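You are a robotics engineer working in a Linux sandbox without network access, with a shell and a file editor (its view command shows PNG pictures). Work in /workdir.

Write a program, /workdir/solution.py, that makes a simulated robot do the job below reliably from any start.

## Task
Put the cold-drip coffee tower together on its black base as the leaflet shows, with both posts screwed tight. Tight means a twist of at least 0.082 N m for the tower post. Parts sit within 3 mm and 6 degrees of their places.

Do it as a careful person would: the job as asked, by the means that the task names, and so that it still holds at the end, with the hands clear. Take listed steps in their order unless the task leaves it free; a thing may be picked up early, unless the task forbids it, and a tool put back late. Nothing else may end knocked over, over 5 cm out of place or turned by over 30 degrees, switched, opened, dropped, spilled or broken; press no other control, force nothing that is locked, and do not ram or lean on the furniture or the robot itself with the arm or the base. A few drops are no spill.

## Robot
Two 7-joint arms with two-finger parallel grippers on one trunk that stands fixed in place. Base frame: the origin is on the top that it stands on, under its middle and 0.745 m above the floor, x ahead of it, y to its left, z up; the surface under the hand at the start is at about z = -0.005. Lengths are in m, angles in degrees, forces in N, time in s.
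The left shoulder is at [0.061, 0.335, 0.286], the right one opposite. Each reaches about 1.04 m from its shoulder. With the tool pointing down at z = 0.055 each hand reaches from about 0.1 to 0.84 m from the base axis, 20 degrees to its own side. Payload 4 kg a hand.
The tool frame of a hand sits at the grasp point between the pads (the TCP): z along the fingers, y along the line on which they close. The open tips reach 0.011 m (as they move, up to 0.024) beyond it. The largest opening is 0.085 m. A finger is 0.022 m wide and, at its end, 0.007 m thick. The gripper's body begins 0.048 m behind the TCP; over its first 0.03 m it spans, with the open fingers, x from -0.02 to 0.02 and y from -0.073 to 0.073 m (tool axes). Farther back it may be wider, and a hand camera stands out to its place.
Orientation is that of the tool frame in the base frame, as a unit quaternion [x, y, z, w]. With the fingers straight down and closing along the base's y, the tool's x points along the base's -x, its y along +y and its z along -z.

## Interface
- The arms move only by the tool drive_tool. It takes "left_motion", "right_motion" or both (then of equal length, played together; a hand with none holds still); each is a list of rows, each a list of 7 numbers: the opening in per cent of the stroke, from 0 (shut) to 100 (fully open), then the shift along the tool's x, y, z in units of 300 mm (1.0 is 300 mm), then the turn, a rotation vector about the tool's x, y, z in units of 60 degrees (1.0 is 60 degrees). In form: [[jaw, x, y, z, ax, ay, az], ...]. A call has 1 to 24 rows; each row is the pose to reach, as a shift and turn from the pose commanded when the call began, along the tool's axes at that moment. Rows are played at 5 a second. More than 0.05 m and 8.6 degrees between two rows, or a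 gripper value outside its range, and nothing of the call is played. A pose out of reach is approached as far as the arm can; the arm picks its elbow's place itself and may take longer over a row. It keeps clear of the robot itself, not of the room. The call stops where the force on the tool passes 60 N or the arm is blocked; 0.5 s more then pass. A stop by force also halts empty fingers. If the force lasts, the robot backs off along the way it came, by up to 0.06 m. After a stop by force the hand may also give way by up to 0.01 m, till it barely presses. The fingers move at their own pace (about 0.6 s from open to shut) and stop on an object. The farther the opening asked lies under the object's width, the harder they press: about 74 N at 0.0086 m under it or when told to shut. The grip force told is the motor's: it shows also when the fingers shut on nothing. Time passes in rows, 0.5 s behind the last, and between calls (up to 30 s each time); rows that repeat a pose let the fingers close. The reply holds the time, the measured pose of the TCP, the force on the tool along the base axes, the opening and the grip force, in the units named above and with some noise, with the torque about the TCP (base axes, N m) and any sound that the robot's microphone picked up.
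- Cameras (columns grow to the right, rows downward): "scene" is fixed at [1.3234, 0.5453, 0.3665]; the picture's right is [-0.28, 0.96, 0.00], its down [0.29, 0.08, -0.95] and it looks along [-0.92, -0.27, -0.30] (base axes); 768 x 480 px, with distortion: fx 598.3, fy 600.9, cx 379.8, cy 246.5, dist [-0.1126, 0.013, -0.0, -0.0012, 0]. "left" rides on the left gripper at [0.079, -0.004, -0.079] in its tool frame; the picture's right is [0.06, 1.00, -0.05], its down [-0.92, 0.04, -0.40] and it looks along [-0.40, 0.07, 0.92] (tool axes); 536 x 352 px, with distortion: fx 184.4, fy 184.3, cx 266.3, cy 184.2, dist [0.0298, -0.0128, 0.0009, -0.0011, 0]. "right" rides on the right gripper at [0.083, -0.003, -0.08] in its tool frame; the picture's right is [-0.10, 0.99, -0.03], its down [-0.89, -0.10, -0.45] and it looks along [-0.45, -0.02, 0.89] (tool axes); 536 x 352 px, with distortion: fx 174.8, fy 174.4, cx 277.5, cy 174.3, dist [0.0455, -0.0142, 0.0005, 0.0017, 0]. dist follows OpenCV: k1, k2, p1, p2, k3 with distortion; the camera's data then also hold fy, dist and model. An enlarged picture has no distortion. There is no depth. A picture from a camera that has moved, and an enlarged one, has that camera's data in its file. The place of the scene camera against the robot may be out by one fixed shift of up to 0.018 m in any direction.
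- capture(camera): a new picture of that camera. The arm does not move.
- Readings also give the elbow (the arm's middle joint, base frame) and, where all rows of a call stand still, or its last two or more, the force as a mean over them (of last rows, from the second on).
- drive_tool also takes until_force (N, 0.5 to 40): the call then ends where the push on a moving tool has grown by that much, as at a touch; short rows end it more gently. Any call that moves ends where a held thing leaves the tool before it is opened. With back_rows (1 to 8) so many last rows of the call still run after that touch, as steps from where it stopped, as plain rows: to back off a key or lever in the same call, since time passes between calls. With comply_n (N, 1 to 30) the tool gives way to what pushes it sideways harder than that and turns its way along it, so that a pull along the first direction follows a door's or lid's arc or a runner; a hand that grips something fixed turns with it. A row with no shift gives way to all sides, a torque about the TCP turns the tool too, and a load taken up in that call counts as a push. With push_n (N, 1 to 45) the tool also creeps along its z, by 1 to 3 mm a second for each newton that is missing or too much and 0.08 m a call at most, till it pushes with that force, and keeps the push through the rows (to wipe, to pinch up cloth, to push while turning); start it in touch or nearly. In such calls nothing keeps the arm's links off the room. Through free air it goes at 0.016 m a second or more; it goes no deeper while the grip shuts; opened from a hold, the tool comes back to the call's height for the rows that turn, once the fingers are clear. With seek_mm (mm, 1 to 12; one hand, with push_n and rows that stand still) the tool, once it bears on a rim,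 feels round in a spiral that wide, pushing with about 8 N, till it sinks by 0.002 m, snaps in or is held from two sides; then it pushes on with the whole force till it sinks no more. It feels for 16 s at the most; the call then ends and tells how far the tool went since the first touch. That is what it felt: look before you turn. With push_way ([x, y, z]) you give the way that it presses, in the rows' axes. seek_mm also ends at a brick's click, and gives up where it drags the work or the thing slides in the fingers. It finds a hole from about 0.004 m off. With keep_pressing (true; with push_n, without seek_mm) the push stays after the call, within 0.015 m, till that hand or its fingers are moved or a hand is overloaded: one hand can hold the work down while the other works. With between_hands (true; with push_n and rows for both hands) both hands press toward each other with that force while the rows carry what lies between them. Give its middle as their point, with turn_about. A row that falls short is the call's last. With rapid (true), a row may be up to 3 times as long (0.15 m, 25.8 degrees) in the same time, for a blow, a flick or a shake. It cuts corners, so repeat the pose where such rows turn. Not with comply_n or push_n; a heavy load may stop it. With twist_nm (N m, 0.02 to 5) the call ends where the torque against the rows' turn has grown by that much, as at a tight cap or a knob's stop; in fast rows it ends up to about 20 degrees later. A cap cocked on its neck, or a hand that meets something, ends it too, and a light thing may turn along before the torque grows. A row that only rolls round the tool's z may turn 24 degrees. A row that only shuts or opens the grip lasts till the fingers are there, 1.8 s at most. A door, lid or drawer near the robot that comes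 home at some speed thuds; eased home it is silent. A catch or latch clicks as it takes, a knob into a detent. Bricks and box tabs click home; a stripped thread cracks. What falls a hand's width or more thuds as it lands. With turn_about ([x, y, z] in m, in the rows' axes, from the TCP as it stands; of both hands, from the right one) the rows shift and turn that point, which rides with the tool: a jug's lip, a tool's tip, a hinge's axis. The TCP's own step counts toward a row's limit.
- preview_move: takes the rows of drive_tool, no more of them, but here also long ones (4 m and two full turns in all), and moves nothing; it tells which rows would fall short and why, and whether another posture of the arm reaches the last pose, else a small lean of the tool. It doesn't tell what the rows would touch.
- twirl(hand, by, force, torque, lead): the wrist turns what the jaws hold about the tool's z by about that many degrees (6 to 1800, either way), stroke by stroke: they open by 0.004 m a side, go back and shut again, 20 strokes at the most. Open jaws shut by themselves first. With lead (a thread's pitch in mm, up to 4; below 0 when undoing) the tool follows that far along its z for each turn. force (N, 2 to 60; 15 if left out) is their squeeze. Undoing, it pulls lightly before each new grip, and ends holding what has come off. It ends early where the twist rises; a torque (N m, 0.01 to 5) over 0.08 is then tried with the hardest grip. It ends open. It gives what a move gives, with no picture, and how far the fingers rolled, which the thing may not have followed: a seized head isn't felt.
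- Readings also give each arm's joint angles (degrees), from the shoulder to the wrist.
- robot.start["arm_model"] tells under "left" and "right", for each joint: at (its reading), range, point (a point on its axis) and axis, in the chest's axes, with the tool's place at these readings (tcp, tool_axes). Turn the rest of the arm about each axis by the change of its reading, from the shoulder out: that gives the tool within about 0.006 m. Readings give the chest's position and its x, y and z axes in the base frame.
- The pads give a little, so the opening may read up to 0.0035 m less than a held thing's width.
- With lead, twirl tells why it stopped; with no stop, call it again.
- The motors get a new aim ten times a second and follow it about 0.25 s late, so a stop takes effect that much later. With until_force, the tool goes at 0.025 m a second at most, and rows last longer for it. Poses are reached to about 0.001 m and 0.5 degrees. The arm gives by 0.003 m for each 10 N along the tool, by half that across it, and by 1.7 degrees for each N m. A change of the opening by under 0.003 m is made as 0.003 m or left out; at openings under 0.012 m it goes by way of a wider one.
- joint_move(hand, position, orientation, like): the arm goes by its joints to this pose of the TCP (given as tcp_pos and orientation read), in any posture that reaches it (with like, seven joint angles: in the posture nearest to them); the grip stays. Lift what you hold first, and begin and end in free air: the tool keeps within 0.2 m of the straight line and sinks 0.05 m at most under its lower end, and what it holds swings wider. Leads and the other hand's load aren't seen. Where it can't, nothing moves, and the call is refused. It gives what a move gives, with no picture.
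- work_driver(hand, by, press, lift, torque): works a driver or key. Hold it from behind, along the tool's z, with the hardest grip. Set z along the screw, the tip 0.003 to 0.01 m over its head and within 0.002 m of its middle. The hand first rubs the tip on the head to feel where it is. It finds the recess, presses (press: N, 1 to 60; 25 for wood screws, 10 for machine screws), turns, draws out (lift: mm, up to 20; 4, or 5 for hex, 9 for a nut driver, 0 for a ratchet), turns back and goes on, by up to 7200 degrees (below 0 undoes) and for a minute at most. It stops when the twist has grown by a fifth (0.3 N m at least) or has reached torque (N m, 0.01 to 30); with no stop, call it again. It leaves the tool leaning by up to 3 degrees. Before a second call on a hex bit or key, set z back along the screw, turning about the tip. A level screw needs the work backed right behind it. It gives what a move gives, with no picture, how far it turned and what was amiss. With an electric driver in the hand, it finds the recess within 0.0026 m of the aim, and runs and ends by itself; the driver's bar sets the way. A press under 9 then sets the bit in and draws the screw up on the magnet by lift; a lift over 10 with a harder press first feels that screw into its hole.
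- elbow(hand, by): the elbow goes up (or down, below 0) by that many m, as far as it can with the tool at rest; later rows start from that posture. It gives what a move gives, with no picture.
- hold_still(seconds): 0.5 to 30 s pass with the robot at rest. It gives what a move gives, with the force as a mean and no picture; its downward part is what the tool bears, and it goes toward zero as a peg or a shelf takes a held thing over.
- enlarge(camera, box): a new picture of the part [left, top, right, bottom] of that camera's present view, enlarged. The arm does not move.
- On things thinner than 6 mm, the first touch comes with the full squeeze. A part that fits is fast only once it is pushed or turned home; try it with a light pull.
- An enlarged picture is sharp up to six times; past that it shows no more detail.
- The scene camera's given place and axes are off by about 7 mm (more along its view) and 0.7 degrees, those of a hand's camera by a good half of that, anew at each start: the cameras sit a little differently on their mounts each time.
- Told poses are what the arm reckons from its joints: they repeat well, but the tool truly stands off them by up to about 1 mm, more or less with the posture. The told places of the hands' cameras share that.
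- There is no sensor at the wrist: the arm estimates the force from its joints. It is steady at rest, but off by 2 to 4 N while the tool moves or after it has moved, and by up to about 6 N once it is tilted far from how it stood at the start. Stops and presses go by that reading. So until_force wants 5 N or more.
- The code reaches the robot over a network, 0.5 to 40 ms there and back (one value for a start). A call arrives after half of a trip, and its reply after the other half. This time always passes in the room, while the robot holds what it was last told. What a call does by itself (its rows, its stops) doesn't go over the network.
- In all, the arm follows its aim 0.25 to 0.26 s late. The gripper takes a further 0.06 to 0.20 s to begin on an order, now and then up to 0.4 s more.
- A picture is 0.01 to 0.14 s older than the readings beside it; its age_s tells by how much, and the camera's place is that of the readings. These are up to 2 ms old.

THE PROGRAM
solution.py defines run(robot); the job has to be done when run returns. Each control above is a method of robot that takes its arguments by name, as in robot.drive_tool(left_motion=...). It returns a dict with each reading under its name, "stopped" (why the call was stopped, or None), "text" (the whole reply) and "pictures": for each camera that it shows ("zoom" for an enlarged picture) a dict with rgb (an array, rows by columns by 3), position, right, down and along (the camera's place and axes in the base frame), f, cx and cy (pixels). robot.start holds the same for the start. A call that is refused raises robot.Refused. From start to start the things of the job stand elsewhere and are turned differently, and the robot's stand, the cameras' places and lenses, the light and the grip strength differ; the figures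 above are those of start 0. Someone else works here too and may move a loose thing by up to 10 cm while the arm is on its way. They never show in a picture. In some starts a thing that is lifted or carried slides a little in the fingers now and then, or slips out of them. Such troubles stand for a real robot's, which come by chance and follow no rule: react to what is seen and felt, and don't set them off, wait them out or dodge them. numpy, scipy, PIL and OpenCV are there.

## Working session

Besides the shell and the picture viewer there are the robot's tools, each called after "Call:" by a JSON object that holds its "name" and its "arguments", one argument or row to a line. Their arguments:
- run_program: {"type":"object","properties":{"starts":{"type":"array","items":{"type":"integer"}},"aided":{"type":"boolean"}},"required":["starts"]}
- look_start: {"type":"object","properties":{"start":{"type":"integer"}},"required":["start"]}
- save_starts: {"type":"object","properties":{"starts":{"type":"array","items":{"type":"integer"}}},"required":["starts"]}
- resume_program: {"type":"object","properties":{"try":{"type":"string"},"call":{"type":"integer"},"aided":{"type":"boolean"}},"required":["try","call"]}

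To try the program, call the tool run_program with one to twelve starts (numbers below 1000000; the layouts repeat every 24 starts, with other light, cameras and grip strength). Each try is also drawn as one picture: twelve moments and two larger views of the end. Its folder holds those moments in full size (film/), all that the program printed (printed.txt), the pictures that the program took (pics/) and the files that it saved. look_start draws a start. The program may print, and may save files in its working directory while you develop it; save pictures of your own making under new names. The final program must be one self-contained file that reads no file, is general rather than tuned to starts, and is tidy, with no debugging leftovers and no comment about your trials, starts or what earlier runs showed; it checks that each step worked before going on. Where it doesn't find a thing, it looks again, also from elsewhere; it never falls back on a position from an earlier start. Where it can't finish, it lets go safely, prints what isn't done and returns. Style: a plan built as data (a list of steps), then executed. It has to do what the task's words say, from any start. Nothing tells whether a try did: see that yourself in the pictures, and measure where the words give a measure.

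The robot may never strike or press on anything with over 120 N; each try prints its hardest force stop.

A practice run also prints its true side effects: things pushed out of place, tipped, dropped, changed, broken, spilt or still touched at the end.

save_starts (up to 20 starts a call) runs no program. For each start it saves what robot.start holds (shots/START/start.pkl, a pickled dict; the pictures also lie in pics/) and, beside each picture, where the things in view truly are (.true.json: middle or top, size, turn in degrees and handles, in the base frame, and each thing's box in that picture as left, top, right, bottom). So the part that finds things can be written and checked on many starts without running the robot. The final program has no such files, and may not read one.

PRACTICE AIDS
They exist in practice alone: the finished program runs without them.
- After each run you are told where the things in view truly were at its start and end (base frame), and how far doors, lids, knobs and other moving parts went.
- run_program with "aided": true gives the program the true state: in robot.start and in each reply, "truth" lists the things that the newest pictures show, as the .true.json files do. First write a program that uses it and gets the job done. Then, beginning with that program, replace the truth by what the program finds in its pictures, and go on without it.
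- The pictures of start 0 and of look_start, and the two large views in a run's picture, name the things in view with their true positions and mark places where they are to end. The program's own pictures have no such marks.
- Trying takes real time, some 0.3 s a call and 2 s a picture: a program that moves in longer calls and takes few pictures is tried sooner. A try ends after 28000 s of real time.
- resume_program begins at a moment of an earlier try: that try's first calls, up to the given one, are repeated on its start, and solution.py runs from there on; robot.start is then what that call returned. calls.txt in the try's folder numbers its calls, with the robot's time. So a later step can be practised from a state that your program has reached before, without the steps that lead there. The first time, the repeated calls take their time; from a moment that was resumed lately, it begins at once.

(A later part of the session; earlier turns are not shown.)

```bash
cd /workdir && cat src/40_arms* src/50_routes*
```

```text
# ----------------------------------------------------------------- cameras

class Camera:
    """One of the robot's cameras; fix corrects its told pose."""

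    def __init__(self, rig, name):
        self.rig, self.name, self.lens = rig, name, rig.robot.start["pictures"][name]
        self.arm = rig.arms.get(name)
        self.mount = (inv(self.arm.tool) if self.arm else np.eye(4)) @ told_pose(self.lens)
        self.size = np.array(self.lens["rgb"].shape[1::-1])
        self.fix = np.eye(4)
        self.doubt = [3] * 3 + [0.4] * 3 if self.arm else [12] * 3 + [0.7] * 3

    @property
    def pose(self):
        return (self.arm.tool if self.arm else np.eye(4)) @ self.mount @ self.fix

    def pixels(self, points, view=None):
        """Where points fall in the plain picture, with its distortion."""
        seen = within(self.pose if view is None else view, points)
        flat = seen[:, :2] / np.maximum(seen[:, 2:], norm(seen[:, :2])[:, None] / 2)
        square, lens = dot(flat, flat)[:, None], self.lens
        bend = 1 + lens["dist"][0] * square + lens["dist"][1] * square ** 2
        return flat * bend * (lens["f"], lens["fy"]) + (lens["cx"], lens["cy"])

    def covers(self, points, view=None):
        pixels = self.pixels(points, view)
        return ((pixels > 0) & (pixels < self.size)).all(1)

    def _enlarge(self, middle, zoom):
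        half = self.size / (2 * np.clip(zoom, 1.02, 6))
        middle = np.clip(middle, half, self.size - half)
        box = [int(round(v)) for v in np.r_[middle - half, middle + half]]
        shot = self.rig.robot.enlarge(camera=self.name, box=box)["pictures"]["zoom"]
        if self.arm:
            self.arm.tool = told_pose(shot) @ inv(self.mount)
        return shot

    def blockers(self):
        spheres = np.vstack(COLUMNS + [arm.spheres() for arm in self.rig.arms.values()])
        return spheres[norm(spheres[:, :3] - self.pose[:3, 3]) > spheres[:, 3] + 15 * MM]

    def first_picture(self):
        """The picture from the start, freed of its distortion."""
        lens = self.lens
        bent, plain = (np.array([(lens["f"], 0, lens["cx"]), (0, fy, lens["cy"]), (0, 0, 1)])
                       for fy in (lens["fy"], lens["f"]))
        rgb = cv2.undistort(lens["rgb"], bent, np.array(lens["dist"]), None, plain)
        return Picture(self, dict(lens, rgb=rgb), self.blockers())

    def close_up(self, points, margin=8 * MM):
        """An enlarged picture of the points and a margin round them."""
        pixels = self.pixels((points + np.r_[np.eye(3), -np.eye(3)][:, None] * margin).reshape(-1, 3))
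        low, high = np.clip([pixels.min(0), pixels.max(0)], 0, self.size)
        return Picture(self, self._enlarge((low + high) / 2, min(self.size / (high - low + 1))), self.blockers())

    def mosaic(self, points, tiles=3):
        """One picture put together from the enlarged tiles that hold the points."""
        cells = (self.pixels(points[self.covers(points)]) / self.size * tiles).astype(int)
        cells, counts = np.unique(cells, axis=0, return_counts=True)
        shots = [self._enlarge((cell + 0.5) * self.size / tiles, 0.92 * tiles)
                 for cell in cells[counts > 0.015 * counts.sum()]] or [self._enlarge(self.size / 2, 1)]
        f = max(shot["f"] for shot in shots)
        spans = np.array([(np.array([(0, 0), shot["rgb"].shape[1::-1]]) - (shot["cx"], shot["cy"])) * f / shot["f"]
                          for shot in shots])
        low = spans[:, 0].min(0)
        size = [int(v) for v in spans[:, 1].max(0) - low]
        total = np.zeros(size[::-1] + [4], np.float32)
        for shot, span in zip(shots, spans):
            inner = np.pad(np.ones(np.subtract(shot["rgb"].shape[:2], 2), np.uint8), 1)
            fade = cv2.distanceTransform(inner, cv2.DIST_L1, 3)[..., None]
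            total += cv2.warpAffine(np.dstack([shot["rgb"] * fade, fade]),
                                    np.c_[np.eye(2) * f / shot["f"], span[0] - low], size)
        rgb = np.round(total[..., :3] / np.maximum(total[..., 3:], 1e-3)).astype(np.uint8)
        covered = ndimage.minimum_filter(total[..., 3] > 0, 11, mode="constant")
        return Picture(self, dict(shots[0], f=f, cx=-low[0], cy=-low[1], rgb=rgb, covered=covered), self.blockers())


# -------------------------------------------------------------------- arms

STROKE = 85 * MM
LEAST_MOVE = np.r_[[1.1 * MM] * 3, [0.55 * DEG] * 3]
UPPER_ARM, FOREARM, HAND = 0.4208, 0.3143, 0.3095


def chain(start, end, radius, count):
    """Spheres (x, y, z, radius) along a line."""
    centres = np.moveaxis(np.linspace(start, end, count), 0, -2)
    return np.concatenate([centres, np.full(centres.shape[:-1] + (1,), radius)], -1)


def carried(poses, spheres):
    """Spheres given in the pose or poses, in the outer frame."""
    centres = apply(poses, spheres[:, :3])
    return np.concatenate([centres, np.broadcast_to(spheres[:, 3:], centres.shape[:-1] + (1,))], -1)


COLUMNS = [chain((0, 0, 0.03), (0, 0, 0.1), 0.075, 2), chain((0, 0, 0.15), (-0.08, 0, 0.9), 0.035, 16),
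           chain((0.06, 0.33, 0), (0.06, 0.33, 0.29), 0.055, 8),
           chain((0.06, -0.33, 0), (0.06, -0.33, 0.29), 0.055, 8)]


def finger_tip(width):
    """How far the tips stand beyond the TCP at this opening; the fingers swing on links."""
    return np.sqrt((57 * MM) ** 2 - (width / 2 - 5.5 * MM) ** 2) - 32.4 * MM


def finger_spheres(width):
    gap, tip = width / MM / 2, finger_tip(width) / MM
    side = np.vstack([chain((x, gap + 3.5, tip - 3.5), (x, gap + 3.5, tip - 34), 3.5, 7) for x in (-7.5, -2.5, 2.5, 7.5)]
                     + [chain((x, gap + 10, tip - 10), (x, gap + 10, tip - 38), 3.5, 6) for x in (-6, 0, 6)])
    return np.vstack([side, side * (1, -1, 1, 1)]) * MM


def body_spheres(width, lens):
    """The hand behind its fingers; lens is its camera's pose in the tool frame."""
    gap, tip = width / MM / 2, finger_tip(width) / MM
    camera = lens[:3, 3] / MM - 21 * lens[:3, 2]
    rim = np.arange(18, 180, 36) * DEG
    side = np.vstack(
        [chain((x, gap + 16, tip - 47), (x, gap + 26, tip - 51), 7, 2) for x in (-7, 7)]
        + [chain((x, gap + 27, tip - 58), (x, 56 + 0.22 * gap, -66 - 0.52 * gap), 7, 4) for x in (-6, 6)]
        + [chain((0.65 * x, gap + 8, tip - 44), (x, 13, -80), 7, 6) for x in (-12.5, 0, 12.5)]
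        + [chain((-5, y, -59), (5, y, -59), 10, 2) for y in (5, 15)]
        + [chain((x, 12, -155), (x, 34, -155), 14, 2) for x in (48, 66)]
        + [chain((x, 12, -93), (x, 12, -117), 8, 3) for x in (-37, -48)]
        + [chain((0, 8, -80), (0, 27, -87), 16, 2), chain((-48, 0, -93), (-48, 0, -117), 8, 3),
           np.c_[28 * np.cos(rim), 28 * np.sin(rim), np.full(5, -113), np.full(5, 11)]])
    middle = [chain((0, 0, -140), (0, 0, -220), 40, 4), chain((0, 0, -260), (0, 0, -310), 52, 3),
              chain((40, 0, -124), camera, 7, 5), np.r_[camera, 20]]
    return np.vstack([side, side * (1, -1, 1, 1)] + middle) * MM


class Arm:
    """One arm: its newest readings, its kinematics and its plain moves."""

    def __init__(self, rig, name):
        self.rig, self.name = rig, name
        start = rig.robot.start
        model = start["arm_model"][name]
        self.shoulder = np.add(start["chest position"], np.multiply(model["point"][0], (1, 1, 0)))
        self.sense = -np.sign(model["axis"][0][2])
        side = np.sign(self.shoulder[1])
        self.home = shift(0.27, 0.62 * side, 0.4) @ turn("z", -120 * side) @ turn("y", 180)
        self.read(start)
        self.aim, self.opening, self.held = self.tool, min(self.width, STROKE), None

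    def read(self, reply):
        axes = Rotation.from_quat(reply[self.name + "_orientation"]).as_matrix()
        self.tool = pose(axes, reply[self.name + "_tcp_pos"])
        self.joints = np.array(reply[self.name + "_joint angles"])
        self.elbow = np.array(reply[self.name + "_elbow"])
        self.width = reply[self.name + "_grip_width"]
        self.force = np.array(reply.get(self.name + "_mean force", reply[self.name + "_wrist_force"]))

    @property
    def camera(self):
        return self.rig.cameras[self.name]

    @property
    def load(self):
        """The held thing, where it is now."""
        return self.held.at(self.tool @ self.held.pose)

    def posture(self, tools):
        """Joint angles with the elbow up, the elbow's place, and how many degrees are to spare."""
        wrist = tools[..., :3, 3] - HAND * tools[..., :3, 2] - self.shoulder
        heading, out = np.arctan2(wrist[..., 1], wrist[..., 0]) / DEG, norm(wrist[..., :2])
        fold = np.clip((dot(wrist, wrist) - UPPER_ARM ** 2 - FOREARM ** 2) / (2 * UPPER_ARM * FOREARM), -1, 1)
        bend = np.arccos(fold) / DEG
        lean = (np.arctan2(out, wrist[..., 2])
                - np.arctan2(FOREARM * np.sin(bend * DEG), UPPER_ARM + FOREARM * fold)) / DEG
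        hand = turn("y", -lean - bend) @ turn("z", -heading) @ tools @ turn("z", 180)
        way = np.where(hand[..., 0, 2] < 0, -1, 1)
        swivel = np.arctan2(way * hand[..., 1, 2], way * hand[..., 0, 2]) / DEG
        nod = way * np.arccos(np.clip(hand[..., 2, 2], -1, 1)) / DEG
        roll = np.arctan2(way * hand[..., 2, 1], -way * hand[..., 2, 0]) / DEG
        joints = np.stack([-self.sense * heading, lean, 0 * lean, bend, self.sense * swivel, nod, self.sense * roll], -1)
        spare = np.min([bend - 12, 141 - bend, 112 - abs(nod), 165 - abs(roll), 115 - abs(heading),
                        (out - 0.17) * 200], axis=0)
        elbow = self.shoulder + UPPER_ARM * (turn("z", heading) @ turn("y", lean))[..., :3, 2]
        return joints, elbow, spare

    def forward(self, joints):
        """The tool's poses for such joint angles as posture gives."""
        heading, lean, _, bend, swivel, nod, roll = np.moveaxis(joints, -1, 0)
        return (shift(*self.shoulder) @ turn("z", -self.sense * heading) @ turn("y", lean) @ shift(z=UPPER_ARM)
                @ turn("y", bend) @ shift(z=FOREARM) @ turn("z", self.sense * swivel) @ turn("y", nod)
                @ shift(z=HAND) @ turn("z", self.sense * roll + 180))

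    def spheres(self, tools=None, width=None, held=None):
        """Spheres that fill the arm and what it holds, as it stands or at other poses."""
        tools, elbows = (self.tool, self.elbow) if tools is None else (tools, self.posture(tools)[1])
        width = self.width if width is None else width
        hand = [finger_spheres(width), body_spheres(width, self.camera.mount @ self.camera.fix)]
        if held:
            hand.append(np.pad(held.skin(), ((0, 0), (0, 1))))
        wrists = tools[..., :3, 3] - HAND * tools[..., :3, 2]
        return np.concatenate([carried(tools, np.vstack(hand)), chain(wrists, elbows, 0.05, 7),
                               chain(elbows, (elbows + self.shoulder) / 2, 0.055, 4)], -2)

    def follow(self, poses, **options):
        """Go through the poses, one for each row; returns whether a touch has ended the move.

        Rows count from the commanded pose, which is not told; aim is an estimate of it.
        """
        jaw = float(np.clip(100 * self.opening / STROKE, 0, 100))
        units = np.r_[[0.3] * 3, [60 * DEG] * 3]
        for batch in np.array_split(poses, (len(poses) + 21) // 22):
            rows = [[jaw] + (step_between(np.eye(4), inv(self.aim) @ p) / units).tolist() for p in batch]
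            stopped = self.rig.call("drive_tool", **{self.name + "_motion": rows}, **options)["stopped"]
            lag = np.clip(0.6 * step_between(self.tool, batch[-1]), -LEAST_MOVE / 3, LEAST_MOVE / 3)
            self.aim = self.tool if stopped else nudged(self.tool, lag)
            if self.held and self.width < self.opening + 2 * MM:
                self.held = None
                raise Trouble("it has slipped out of the fingers")
            if stopped and "until_force" not in options:
                raise Trouble(f"the move was {stopped}")
            if stopped:
                return True
        return False

    def drive(self, target, stride=30 * MM, **options):
        """Go straight to a pose."""
        return self.follow(line(self.aim, target, stride), **options)

    def ease(self, target):
        """Go slowly to a pose through what should be free air."""
        if self.drive(target, 5 * MM, until_force=9):
            raise Trouble("something is in the way")

    def lift(self, height):
        self.drive(shift(z=height) @ self.tool, 10 * MM)

    def settle(self, target, point, tolerance, twist):
        """Bring a point of the tool frame over where the target has it, and the heading within twist.

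        The arm leaves out very short moves, so it steps aside and comes back.
        """
        self.ease(target)
        for tries in range(20):
            off = step_between(self.tool @ shift(*point), target @ shift(*point))
            excess = np.abs(off) / (tolerance, tolerance, MM, 0.5 * DEG, 0.5 * DEG, twist * DEG)
            if excess.max() < 1 + tries / 12:
                break
            worst = excess == excess.max()
            goal = nudged(self.tool, off * worst)
            aside = nudged(goal, 2.2 * LEAST_MOVE * np.sign(off) * worst)
            self.follow([aside, aside, goal])
        note("   settled", tries, np.round(off / ([MM] * 3 + [DEG] * 3), 2))

    def grip(self, opening):
        self.opening = opening
        self.follow([self.aim])

    def swing(self, tool):
        """Go to a pose by the joints, ending with the elbow up."""
        orientation = Rotation.from_matrix(tool[:3, :3]).as_quat().tolist()
        self.rig.call("joint_move", hand=self.name, position=tool[:3, 3].tolist(),
                      orientation=orientation, like=self.posture(tool)[0].tolist())
        self.aim = self.tool

    def twirl(self, **options):
        """Turn what the fingers hold; returns how far they rolled and whether the torque was reached."""
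        reply = self.rig.call("twirl", hand=self.name, **options)
        self.aim, self.opening = self.tool, self.width
        note("  twirl", reply.get("fingers rolled"), reply["stopped"], reply.get("heard"))
        return reply.get("fingers rolled", 0), "torque asked" in (reply["stopped"] or "")


class Rig:
    """The robot with its arms and cameras."""

    def __init__(self, robot):
        self.robot = robot
        self.arms = {name: Arm(self, name) for name in ("left", "right")}
        self.cameras = {name: Camera(self, name) for name in ("left", "right", "scene")}

    def other(self, arm):
        return self.arms["left" if arm.name == "right" else "right"]

    def call(self, control, **arguments):
        try:
            reply = getattr(self.robot, control)(**arguments)
        except self.robot.Refused as refusal:
            raise Trouble(f"{control} was refused: {refusal}") from None
        for arm in self.arms.values():
            arm.read(reply)
        return reply


# ------------------------------------------------------------------ routes

FAR = 30 * MM


class Lump:
    """An obstacle made of spheres."""

    def __init__(self, spheres):
        self.centres, self.radii = spheres[:, :3], spheres[:, 3]
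        self.bounds = (self.centres - spheres[:, 3:]).min(0), (self.centres + spheres[:, 3:]).max(0)

    def distance(self, points):
        return (cdist(points, self.centres) - self.radii).min(1)


def robot_lumps(arm):
    """The parts of the robot that this arm has to keep off."""
    other = arm.rig.other(arm)
    wrist = other.tool[:3, 3] - HAND * other.tool[:3, 2]
    hand = carried(other.tool, np.vstack([chain((0, 0, -0.04), (0, 0, -HAND), 0.075, 6), (0.06, 0, -0.12, 0.06)]))
    return [Lump(spheres) for spheres in COLUMNS + [hand, chain(wrist, other.elbow, 0.06, 7)]]


def clearance(spheres, obstacles, floor):
    """The least gap, up to FAR, between each set of spheres and the obstacles or the floor."""
    flat = spheres.reshape(-1, 4)
    centres, reach = flat[:, :3], flat[:, 3:] + FAR
    bottom = flat[:, 2] - flat[:, 3]
    gap = np.minimum(bottom - floor, FAR)
    for obstacle in obstacles:
        low, high = obstacle.bounds
        near = np.flatnonzero(bottom < high[2] + FAR)
        near = near[np.abs(flat[near, 0] - (low[0] + high[0]) / 2) < (high[0] - low[0]) / 2 + reach[near, 0]]
        near = near[(np.abs(centres[near] - (low + high) / 2) < (high - low) / 2 + reach[near]).all(1)]
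        if len(near):
            gap[near] = np.minimum(gap[near], obstacle.distance(centres[near]) - flat[near, 3])
    return gap.reshape(spheres.shape[:-1]).min(-1)


def sweep(arm, stations, stride):
    """Tool poses along straight lines in the joints through the stations."""
    joints = np.vstack([np.linspace(a, b, 40) for a, b in zip(stations, stations[1:])])
    tools = arm.forward(joints)
    turns = norm((tools[1:, :3, :3] - tools[:-1, :3, :3]).reshape(-1, 9)) / np.sqrt(2)
    done = np.r_[0, np.cumsum(np.maximum(norm(np.diff(tools[:, :3, 3], axis=0)), 0.29 * turns))]
    marks = np.linspace(0, done[-1], int(done[-1] / stride) + 2)
    return arm.forward(np.stack([np.interp(marks, done, column) for column in joints.T], -1))


def route(arm, goal, obstacles, floor, cruise):
    """Rows of tool poses that lead up, across (over the cruise level, if possible) and down to the goal."""
    obstacles = obstacles + robot_lumps(arm)
    width = arm.width if arm.held else arm.opening

    def gaps(tools, level):
        return clearance(arm.spheres(tools, width, arm.held), obstacles, level)

    def heights(end, level, margin):
        """The poses straight over one end that can be reached from it and have that margin."""
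        tools = shift(z=np.arange(0, 0.4, 0.01)) @ end
        gap, spare = gaps(tools, floor), arm.posture(tools)[2]
        tools = tools[np.cumprod((gap >= min(gap[0] - MM, MM)) & (spare >= min(spare[0] - 1, -3))) > 0]
        tools = np.concatenate([tools[:-1:3], tools[-1:]])
        return tools[gaps(tools, level) > margin]

    detours = np.random.default_rng(0).normal(size=(25, 7)) * (16, 10, 0, 22, 15, 18, 35)
    detours[0] = 0
    for level, margin in ((cruise, 20 * MM), (floor, 20 * MM), (floor, 9 * MM)):
        options = []
        for a, b in itertools.product(heights(arm.tool, level, margin), heights(goal, level, margin)):
            first, last = arm.posture(a)[0], arm.posture(b)[0]
            options += [(a[2, 3] + b[2, 3] + 0.004 * norm(detour), a, b, [first, (first + last) / 2 + detour, last])
                        for detour in detours]
        for _, a, b, stations in sorted(options, key=lambda option: option[0])[:900]:
            tools = sweep(arm, stations, 14 * MM)
            spare = arm.posture(tools)[2]
            if spare.min() >= min(spare[0], spare[-1], 0) - 1 and gaps(tools[::4], level).min() > margin \
                    and gaps(tools, level).min() > margin:
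                return [np.concatenate([line(arm.aim, a, 30 * MM), sweep(arm, stations, 40 * MM)]),
                        line(b, goal, 25 * MM)]
    raise Trouble("there is no free way for the arm")


def vantages(arm, point, distance):
    """Tool poses from which the hand's camera looks at the point from that distance."""
    sights = np.concatenate([[turn("y", 180)]] + [turn("z", np.arange(0, 360, 30)) @ turn("y", 180 - tilt)
                                                  for tilt in (12, 24, 36, 48)])
    from_lens = turn("y", 12) @ shift(*-arm.camera.mount[:3, 3])
    rolls = shift(z=-distance) @ turn("z", np.arange(0, 360, 15)) @ from_lens
    return (shift(*point) @ sights[:, None] @ rolls).reshape(-1, 4, 4)


def nearest_free(arm, tools, wanted, obstacles, floor):
    """Of the poses that the arm can take with room to spare, the one turned most nearly as wanted."""
    tools = tools[arm.posture(tools)[2] > 6]
    tools = tools[np.argsort(norm((tools - wanted)[:, :3, :3].reshape(-1, 9)))]
    for batch in np.array_split(tools, len(tools) // 40 + 1) if len(tools) else ():
        free = clearance(arm.spheres(batch, held=arm.held), obstacles + robot_lumps(arm), floor) > 22 * MM
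        if free.any():
            return batch[free][0]
    return None
```

```bash
cd /workdir && cat src/30_vision*
```

```text
# ------------------------------------------------------------------ vision

def told_pose(data):
    return pose(np.c_[data["right"], data["down"], data["along"]], data["position"])


class Picture:
    """An undistorted picture; blockers are the robot's spheres (x, y, z, radius)."""

    def __init__(self, camera, data, blockers):
        self.camera, self.told, self.blockers = camera, told_pose(data), blockers
        self.f, self.centre = data["f"], np.array([data["cx"], data["cy"]])
        self.rgb = data["rgb"]
        self.size = np.array(self.rgb.shape[1::-1])
        self.covered = data.get("covered", np.ones(self.rgb.shape[:2], bool))
        self.nudge = np.eye(4)
        self._tones = None

    @property
    def pose(self):
        return self.told @ self.camera.fix @ self.nudge

    @property
    def eye(self):
        return self.pose[:3, 3]

    @property
    def tones(self):
        """The picture, smoothed and with its shadows lifted."""
        if self._tones is None:
            self._tones = cv2.GaussianBlur(20 * np.sqrt(self.rgb.astype(np.float32) + 12), (0, 0), 0.7)
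        return self._tones

    def pixels(self, points):
        seen = within(self.pose, points)
        return seen[..., :2] / np.maximum(seen[..., 2:], 1e-3) * self.f + self.centre

    def shows(self, points, others=()):
        """Which points lie in the picture, hidden neither by the robot nor by others."""
        eye, pixels = self.eye, self.pixels(points)
        shown = ((pixels > 3) & (pixels < self.size - 4)).all(1)
        shown[shown] = self.covered[tuple(pixels[shown, ::-1].astype(int).T)]
        if shown.any():
            sight, centres = points[shown] - eye, self.blockers[:, :3] - eye
            along = unit(sight) @ centres.T
            nearest = np.clip(along, 0, norm(sight)[:, None])
            apart = dot(centres, centres) - 2 * along * nearest + nearest ** 2
            shown[shown] = (apart > (self.blockers[:, 3] + 1.5 * MM) ** 2).all(1)
        for other in others:
            shown[shown] = ~other.hides(points[shown], eye)
        return shown

    def sample(self, image, pixels):
        flat = pixels.reshape(len(pixels), -1, 2).astype(np.float32)
        values = cv2.remap(image, flat, None, cv2.INTER_LINEAR, borderMode=cv2.BORDER_REPLICATE)
        return values.reshape(pixels.shape[:-1] + (-1,))

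    def grain(self, blur, known):
        """Edges that no known thing explains, blurred, as complex numbers of twice their normal's angle."""
        smooth = cv2.GaussianBlur(self.tones, (0, 0), 0.7)
        slope = cv2.Scharr(smooth, -1, 1, 0) / 32 + 1j * cv2.Scharr(smooth, -1, 0, 1) / 32
        field = (slope ** 2).mean(2)
        free = np.ones(field.shape, np.uint8)
        for thing in known:
            points, tangents, _ = thing.outline(self.eye, 3000)
            dashes = self.pixels(points[:, None] + tangents[:, None] * [[-MM], [MM]])
            cv2.polylines(free, list(np.round(dashes[self.shows(points)]).astype(np.int32)), False, 0, 4)
        field *= free / (np.abs(field) + 2.5 ** 2)
        parts = cv2.GaussianBlur(np.dstack([field.real, field.imag]), (0, 0), blur)
        return parts.view(np.complex64)[..., 0] * self.covered


Trace = namedtuple("Trace", "picture points weight normals pixels across depth offsets strength")


class Fit(namedtuple("Fit", "thing score seen traces")):
    """score is the share of the visible outline that lies on edges, seen the number of whole outlines visible."""

    @property
    def quality(self):
        """About 1 where the thing truly is."""
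        return self.score / (0.53 if self.thing.shape.clear else 0.68)


def trace(thing, picture, reach, others, most):
    """Look for edges to both sides of the thing's outline, up to reach away."""
    points, tangents, weight = thing.outline(picture.eye, most)
    weight = weight / weight.sum()
    shown = picture.shows(points, others) & (norm(np.cross(tangents, unit(points - picture.eye))) > 0.15)
    if shown.sum() < 8:
        return None
    points, tangents, weight = points[shown], tangents[shown], weight[shown]
    pixels = picture.pixels(points)
    along = picture.pixels(points + MM * tangents) - pixels
    across = unit(along)[:, ::-1] * (1, -1)
    normals = unit(np.cross(tangents, points - picture.eye))
    depth = MM / dot(picture.pixels(points + MM * normals) - pixels, across)
    normals, depth = normals * np.sign(depth)[:, None], np.abs(depth)
    span = int(reach / np.median(depth)) + 3
    steps = np.arange(-span, span + 1)
    along = unit(along) * np.clip(0.7 * norm(along), 1.2, 3.0)[:, None]
    grid = (pixels[:, None, None] + steps[:, None, None] * across[:, None, None]
            + np.linspace(-1, 1, 5)[:, None] * along[:, None, None])
    tones = picture.sample(picture.tones, grid).mean(2)
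    slope = np.sqrt(((tones[:, 2:] - tones[:, :-2]) ** 2).mean(2)) / 2
    before, here, after = slope[:, :-2], slope[:, 1:-1], slope[:, 2:]
    strength = here ** 2 / (here ** 2 + 1.6 ** 2) * (0.7 + 0.3 * here / (here + 8))
    strength *= (here > before) & (here >= after)
    offsets = steps[2:-2] + (after - before) / np.maximum(2 * (2 * here - before - after), 1e-6)
    best = np.argsort(-strength, axis=1)[:, :int(np.clip(reach / MM + 1, 3, 8))]
    strength, offsets = (np.take_along_axis(a, best, 1) for a in (strength, offsets))
    offsets = np.where(strength > 0, offsets, 0) * depth[:, None]
    return Trace(picture, points, weight, normals, pixels, across, depth, offsets, strength)


def levers(normals, arms):
    """How far edges move along their normals for a shift and for a turn."""
    return np.c_[normals, np.cross(arms, normals)]


def match(traces, pivot, slack, doubt, starts, lean):
    """The step about pivot, in units of slack, that lays the traces on edges.

    slack is a 6 x 6 matrix whose columns are the expected steps, lean is the
    step already made, and each picture may be out by about doubt.
    """
    blocks = []
    for k, t in enumerate(traces):
        own = np.zeros((len(t.points), 2 * len(traces)))
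        own[:, 2 * k:2 * k + 2] = t.across * doubt
        blocks.append(np.c_[levers(t.normals, t.points - pivot) @ slack, own])
    effect = np.vstack(blocks)
    weight, depth = (np.concatenate([getattr(t, name) for t in traces]) for name in ("weight", "depth"))
    count = min(t.offsets.shape[1] for t in traces)
    offsets, strength = (np.vstack([getattr(t, name)[:, :count] for t in traces]).T.astype(np.float32)
                         for name in ("offsets", "strength"))
    fine = np.hypot(0.2 * MM, 0.6 * depth)
    lean = np.r_[lean, np.zeros(2 * len(traces))]
    steps = np.random.default_rng(0).normal(size=(25 * starts, len(lean)))
    steps[0], steps[:, 6:] = 0, 0

    def agreement(width):
        miss = offsets - (steps @ effect.T).astype(np.float32)[:, None]
        return strength * np.exp(np.maximum(-0.5 * (miss / width.astype(np.float32)) ** 2, -30))

    def ranked(width):
        merit = agreement(width).max(1) @ weight / weight.sum()
        return np.argsort(0.002 * dot(steps + lean, steps + lean) - merit)

    wide = np.clip(0.3 * np.sqrt((effect ** 2).sum(1).mean()), 0.5 * MM, 2.5 * MM) if starts > 1 else 0.4 * MM
    steps = steps[np.r_[0, ranked(np.hypot(fine, wide))[:starts - 1]]]
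    for extra in np.r_[np.geomspace(max(wide, doubt), 0.15 * MM, 8), 0, 0, 0]:
        width = np.hypot(fine, extra)
        share = agreement(width) ** 2
        share /= share.sum(1, keepdims=True) + 0.02
        share *= (30 * weight / np.hypot(fine, extra / 2) ** 2).astype(np.float32)
        stiff = (effect.T * share.sum(1)[:, None]) @ effect + np.eye(len(lean))
        steps = np.linalg.solve(stiff, ((share * offsets).sum(1) @ effect - lean)[..., None])[..., 0]
    steps = steps[ranked(fine)[:1]]
    share = agreement(1.4 * fine)[0]
    cuts = np.cumsum([len(t.points) for t in traces])[:-1]
    found = np.split(np.take_along_axis(offsets, share.argmax(0)[None], 0)[0], cuts)
    return steps[0, :6], [t._replace(offsets=o, strength=s)
                          for t, o, s in zip(traces, found, np.split(share.max(0), cuts))]


def fit(thing, pictures, shifts, turns, frame=None, others=(), doubt=0.3 * MM, starts=10, most=300):
    """Fit the thing's pose to the pictures.

    shifts (mm) and turns (degrees) tell by how much it may be off, along and
    about the axes of frame.
    """
    frame = pose(at=thing.middle) if frame is None else frame
    slack = np.kron(np.eye(2), frame[:3, :3]) * np.r_[np.multiply(shifts, MM), np.multiply(turns, DEG)]
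    arm = norm(thing.middle - frame[:3, 3]) + thing.extent
    reach = 2 * np.hypot(max(shifts) * MM, 0.7 * arm * max(turns) * DEG) + 2 * doubt + MM
    lean, traces = np.zeros(6), []
    for reach, starts in ((min(reach, 25 * MM), starts), (2 * MM + 2 * doubt, 1)):
        traces = [t for t in (trace(thing, p, reach, others, most) for p in pictures) if t]
        if not traces:
            return Fit(thing, 0.0, 0.0, [])
        step, traces = match(traces, frame[:3, 3], slack, doubt, starts, lean)
        traces = [t._replace(points=within(thing.pose, t.points) / thing.scale) for t in traces]
        moved = nudged(frame, slack @ step)
        thing, frame, lean = thing.at(moved @ inv(frame) @ thing.pose), moved, lean + step
    seen = sum(t.weight.sum() for t in traces)
    return Fit(thing, sum(t.weight @ t.strength for t in traces) / seen, seen, traces)


def adjust(fits, anchors):
    """Refine the cameras' mounts, the things' poses and their common scale together.

    anchors are fits of the fingers, which tie each camera to its hand.
    """
    things = [f.thing for f in fits]
    pictures = list(dict.fromkeys(t.picture for f in fits for t in f.traces))
    cameras = list(dict.fromkeys(t.picture.camera for f in fits + anchors for t in f.traces))
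    columns = {item: np.arange(6 * k, 6 * k + 6) for k, item in enumerate(things + pictures + cameras)}
    size = 6 * len(columns) + 1
    for width in (10, 3, 1, 0.5, 0.3, 0.3):
        stiff, pull = np.zeros((size, size)), np.zeros(size)
        stiff[-1, -1] = 0.04 ** -2
        priors = [(t, np.zeros(6), [20] * 3 + [10] * 3) for t in things]
        priors += [(t, step_between(aligned(t.pose, UP), t.pose), [20, 20, 20, 0.02, 0.02, 10])
                   for t in things if t.kind == "base"]
        priors += [(p, step_between(np.eye(4), p.nudge), [0.5] * 3 + [0.06] * 3) for p in pictures]
        priors += [(c, step_between(np.eye(4), c.fix), c.doubt) for c in cameras]
        for item, off, spread in priors:
            firm = (np.multiply(spread, [MM] * 3 + [DEG] * 3)) ** -2.0
            if item in pictures:
                firm /= 1 + firm @ off ** 2 / 12
            stiff[columns[item], columns[item]] += firm
            pull[columns[item]] -= firm * off
        for k, f in enumerate(fits + anchors):
            for t in (t for t in f.traces if t.strength.mean() > 0.7 * f.score):
                view, points = t.picture.pose, apply(f.thing.pose, t.points * f.thing.scale)
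                miss = t.offsets - dot(t.picture.pixels(points) - t.pixels, t.across) * t.depth
                arms = points - f.thing.pose[:3, 3]
                own = -levers(t.normals @ view[:3, :3], within(view, points))
                effect, where = own, columns[t.picture.camera]
                if k < len(fits):
                    effect = np.c_[effect, levers(t.normals, arms), own, dot(t.normals, arms)]
                    where = np.r_[where, columns[f.thing], columns[t.picture], size - 1]
                weight = 30 * t.weight * t.strength / (1 + (miss / (width * MM)) ** 2)
                weight /= (0.2 * MM) ** 2 + (0.6 * t.depth) ** 2
                stiff[np.ix_(where, where)] += (effect.T * weight) @ effect
                pull[where] += (effect.T * weight) @ miss
        step = np.linalg.solve(stiff, pull)
        for thing in things:
            thing.pose, thing.scale = nudged(thing.pose, step[columns[thing]]), thing.scale * (1 + step[-1])
        for picture in pictures:
            picture.nudge = picture.nudge @ nudged(np.eye(4), step[columns[picture]])
        for camera in cameras:
            camera.fix = camera.fix @ nudged(np.eye(4), step[columns[camera]])


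def colour(found):
    """The logarithm of a fitted thing's median colour."""
    colours = []
    for t in found.traces:
        middle = t.picture.pixels(found.thing.middle)
        spots = middle + (t.pixels - middle) * np.array([0.3, 0.55, 0.75, 0.88])[:, None, None]
        colours.append(np.median(t.picture.sample(t.picture.rgb, spots), axis=(0, 1)))
    return np.log(np.median(colours, axis=0) + 4)


def grains(pictures, middle, blur, known=()):
    """The unexplained edges of each picture, blurred by that length at the middle."""
    return {p: p.grain(max(1.5, blur * p.f / norm(p.eye - middle)), known) for p in pictures}


def search(things, edges, patches, pitch, count):
    """Slide each thing level over square patches; return the count best places.

    things stand at x = y = 0, edges are from grains, and patches are (x, y, half width).
    """
    found = []
    for x, y, half in patches:
        ticks = np.arange(-half - pitch / 2, half + pitch, pitch)
        slides = np.stack(np.meshgrid(ticks, ticks, [0.0], indexing="ij"), -1).reshape(-1, 3)
        probes = np.array([x, y, things[0].middle[2]]) + slides[::len(ticks) + 3]
        views = [p for p in edges if p.shows(probes).mean() > 0.25]
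        for thing in things:
            thing = thing.at(shift(x, y) @ thing.pose)
            total, seen = np.zeros(len(slides)), np.full(len(slides), 0.7)
            for picture in views:
                points, tangents, weight = thing.outline(picture.eye, 48)
                along = unit(picture.pixels(points + MM * tangents) - picture.pixels(points))
                wanted = -(along[:, 0] - 1j * along[:, 1]) ** 2 * weight / weight.sum()
                view = picture.pose
                a, b, c = (within(view, points).T.astype(np.float32)[:, None]
                           + (slides @ view[:3, :3]).T.astype(np.float32)[..., None])
                c = np.float32(picture.f) / np.maximum(c, 0.01)
                columns = np.clip(a * c + np.float32(picture.centre[0] + 0.5), 0, picture.size[0] - 1)
                rows = np.clip(b * c + np.float32(picture.centre[1] + 0.5), 0, picture.size[1] - 1)
                values = edges[picture].take(rows.astype(int) * picture.size[0] + columns.astype(int))
                total += (values @ wanted.astype(np.complex64)).real
                seen += (values != 0) @ weight / weight.sum()
            merit = (total / seen).reshape(len(ticks), -1)
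            peaks = merit == ndimage.maximum_filter(merit, 3, mode="constant", cval=np.inf)
            found += [(merit.flat[k], thing, slides[k]) for k in np.flatnonzero(peaks & (merit > 0.02))]
    best = []
    for _, thing, slide in sorted(found, key=lambda item: -item[0]):
        thing = thing.at(shift(*slide) @ thing.pose)
        if all(norm(thing.middle - other.middle) > 12 * MM or angle(thing.axis, other.axis) > 40
               for other in best):
            best.append(thing)
            if len(best) == count:
                break
    return best
```

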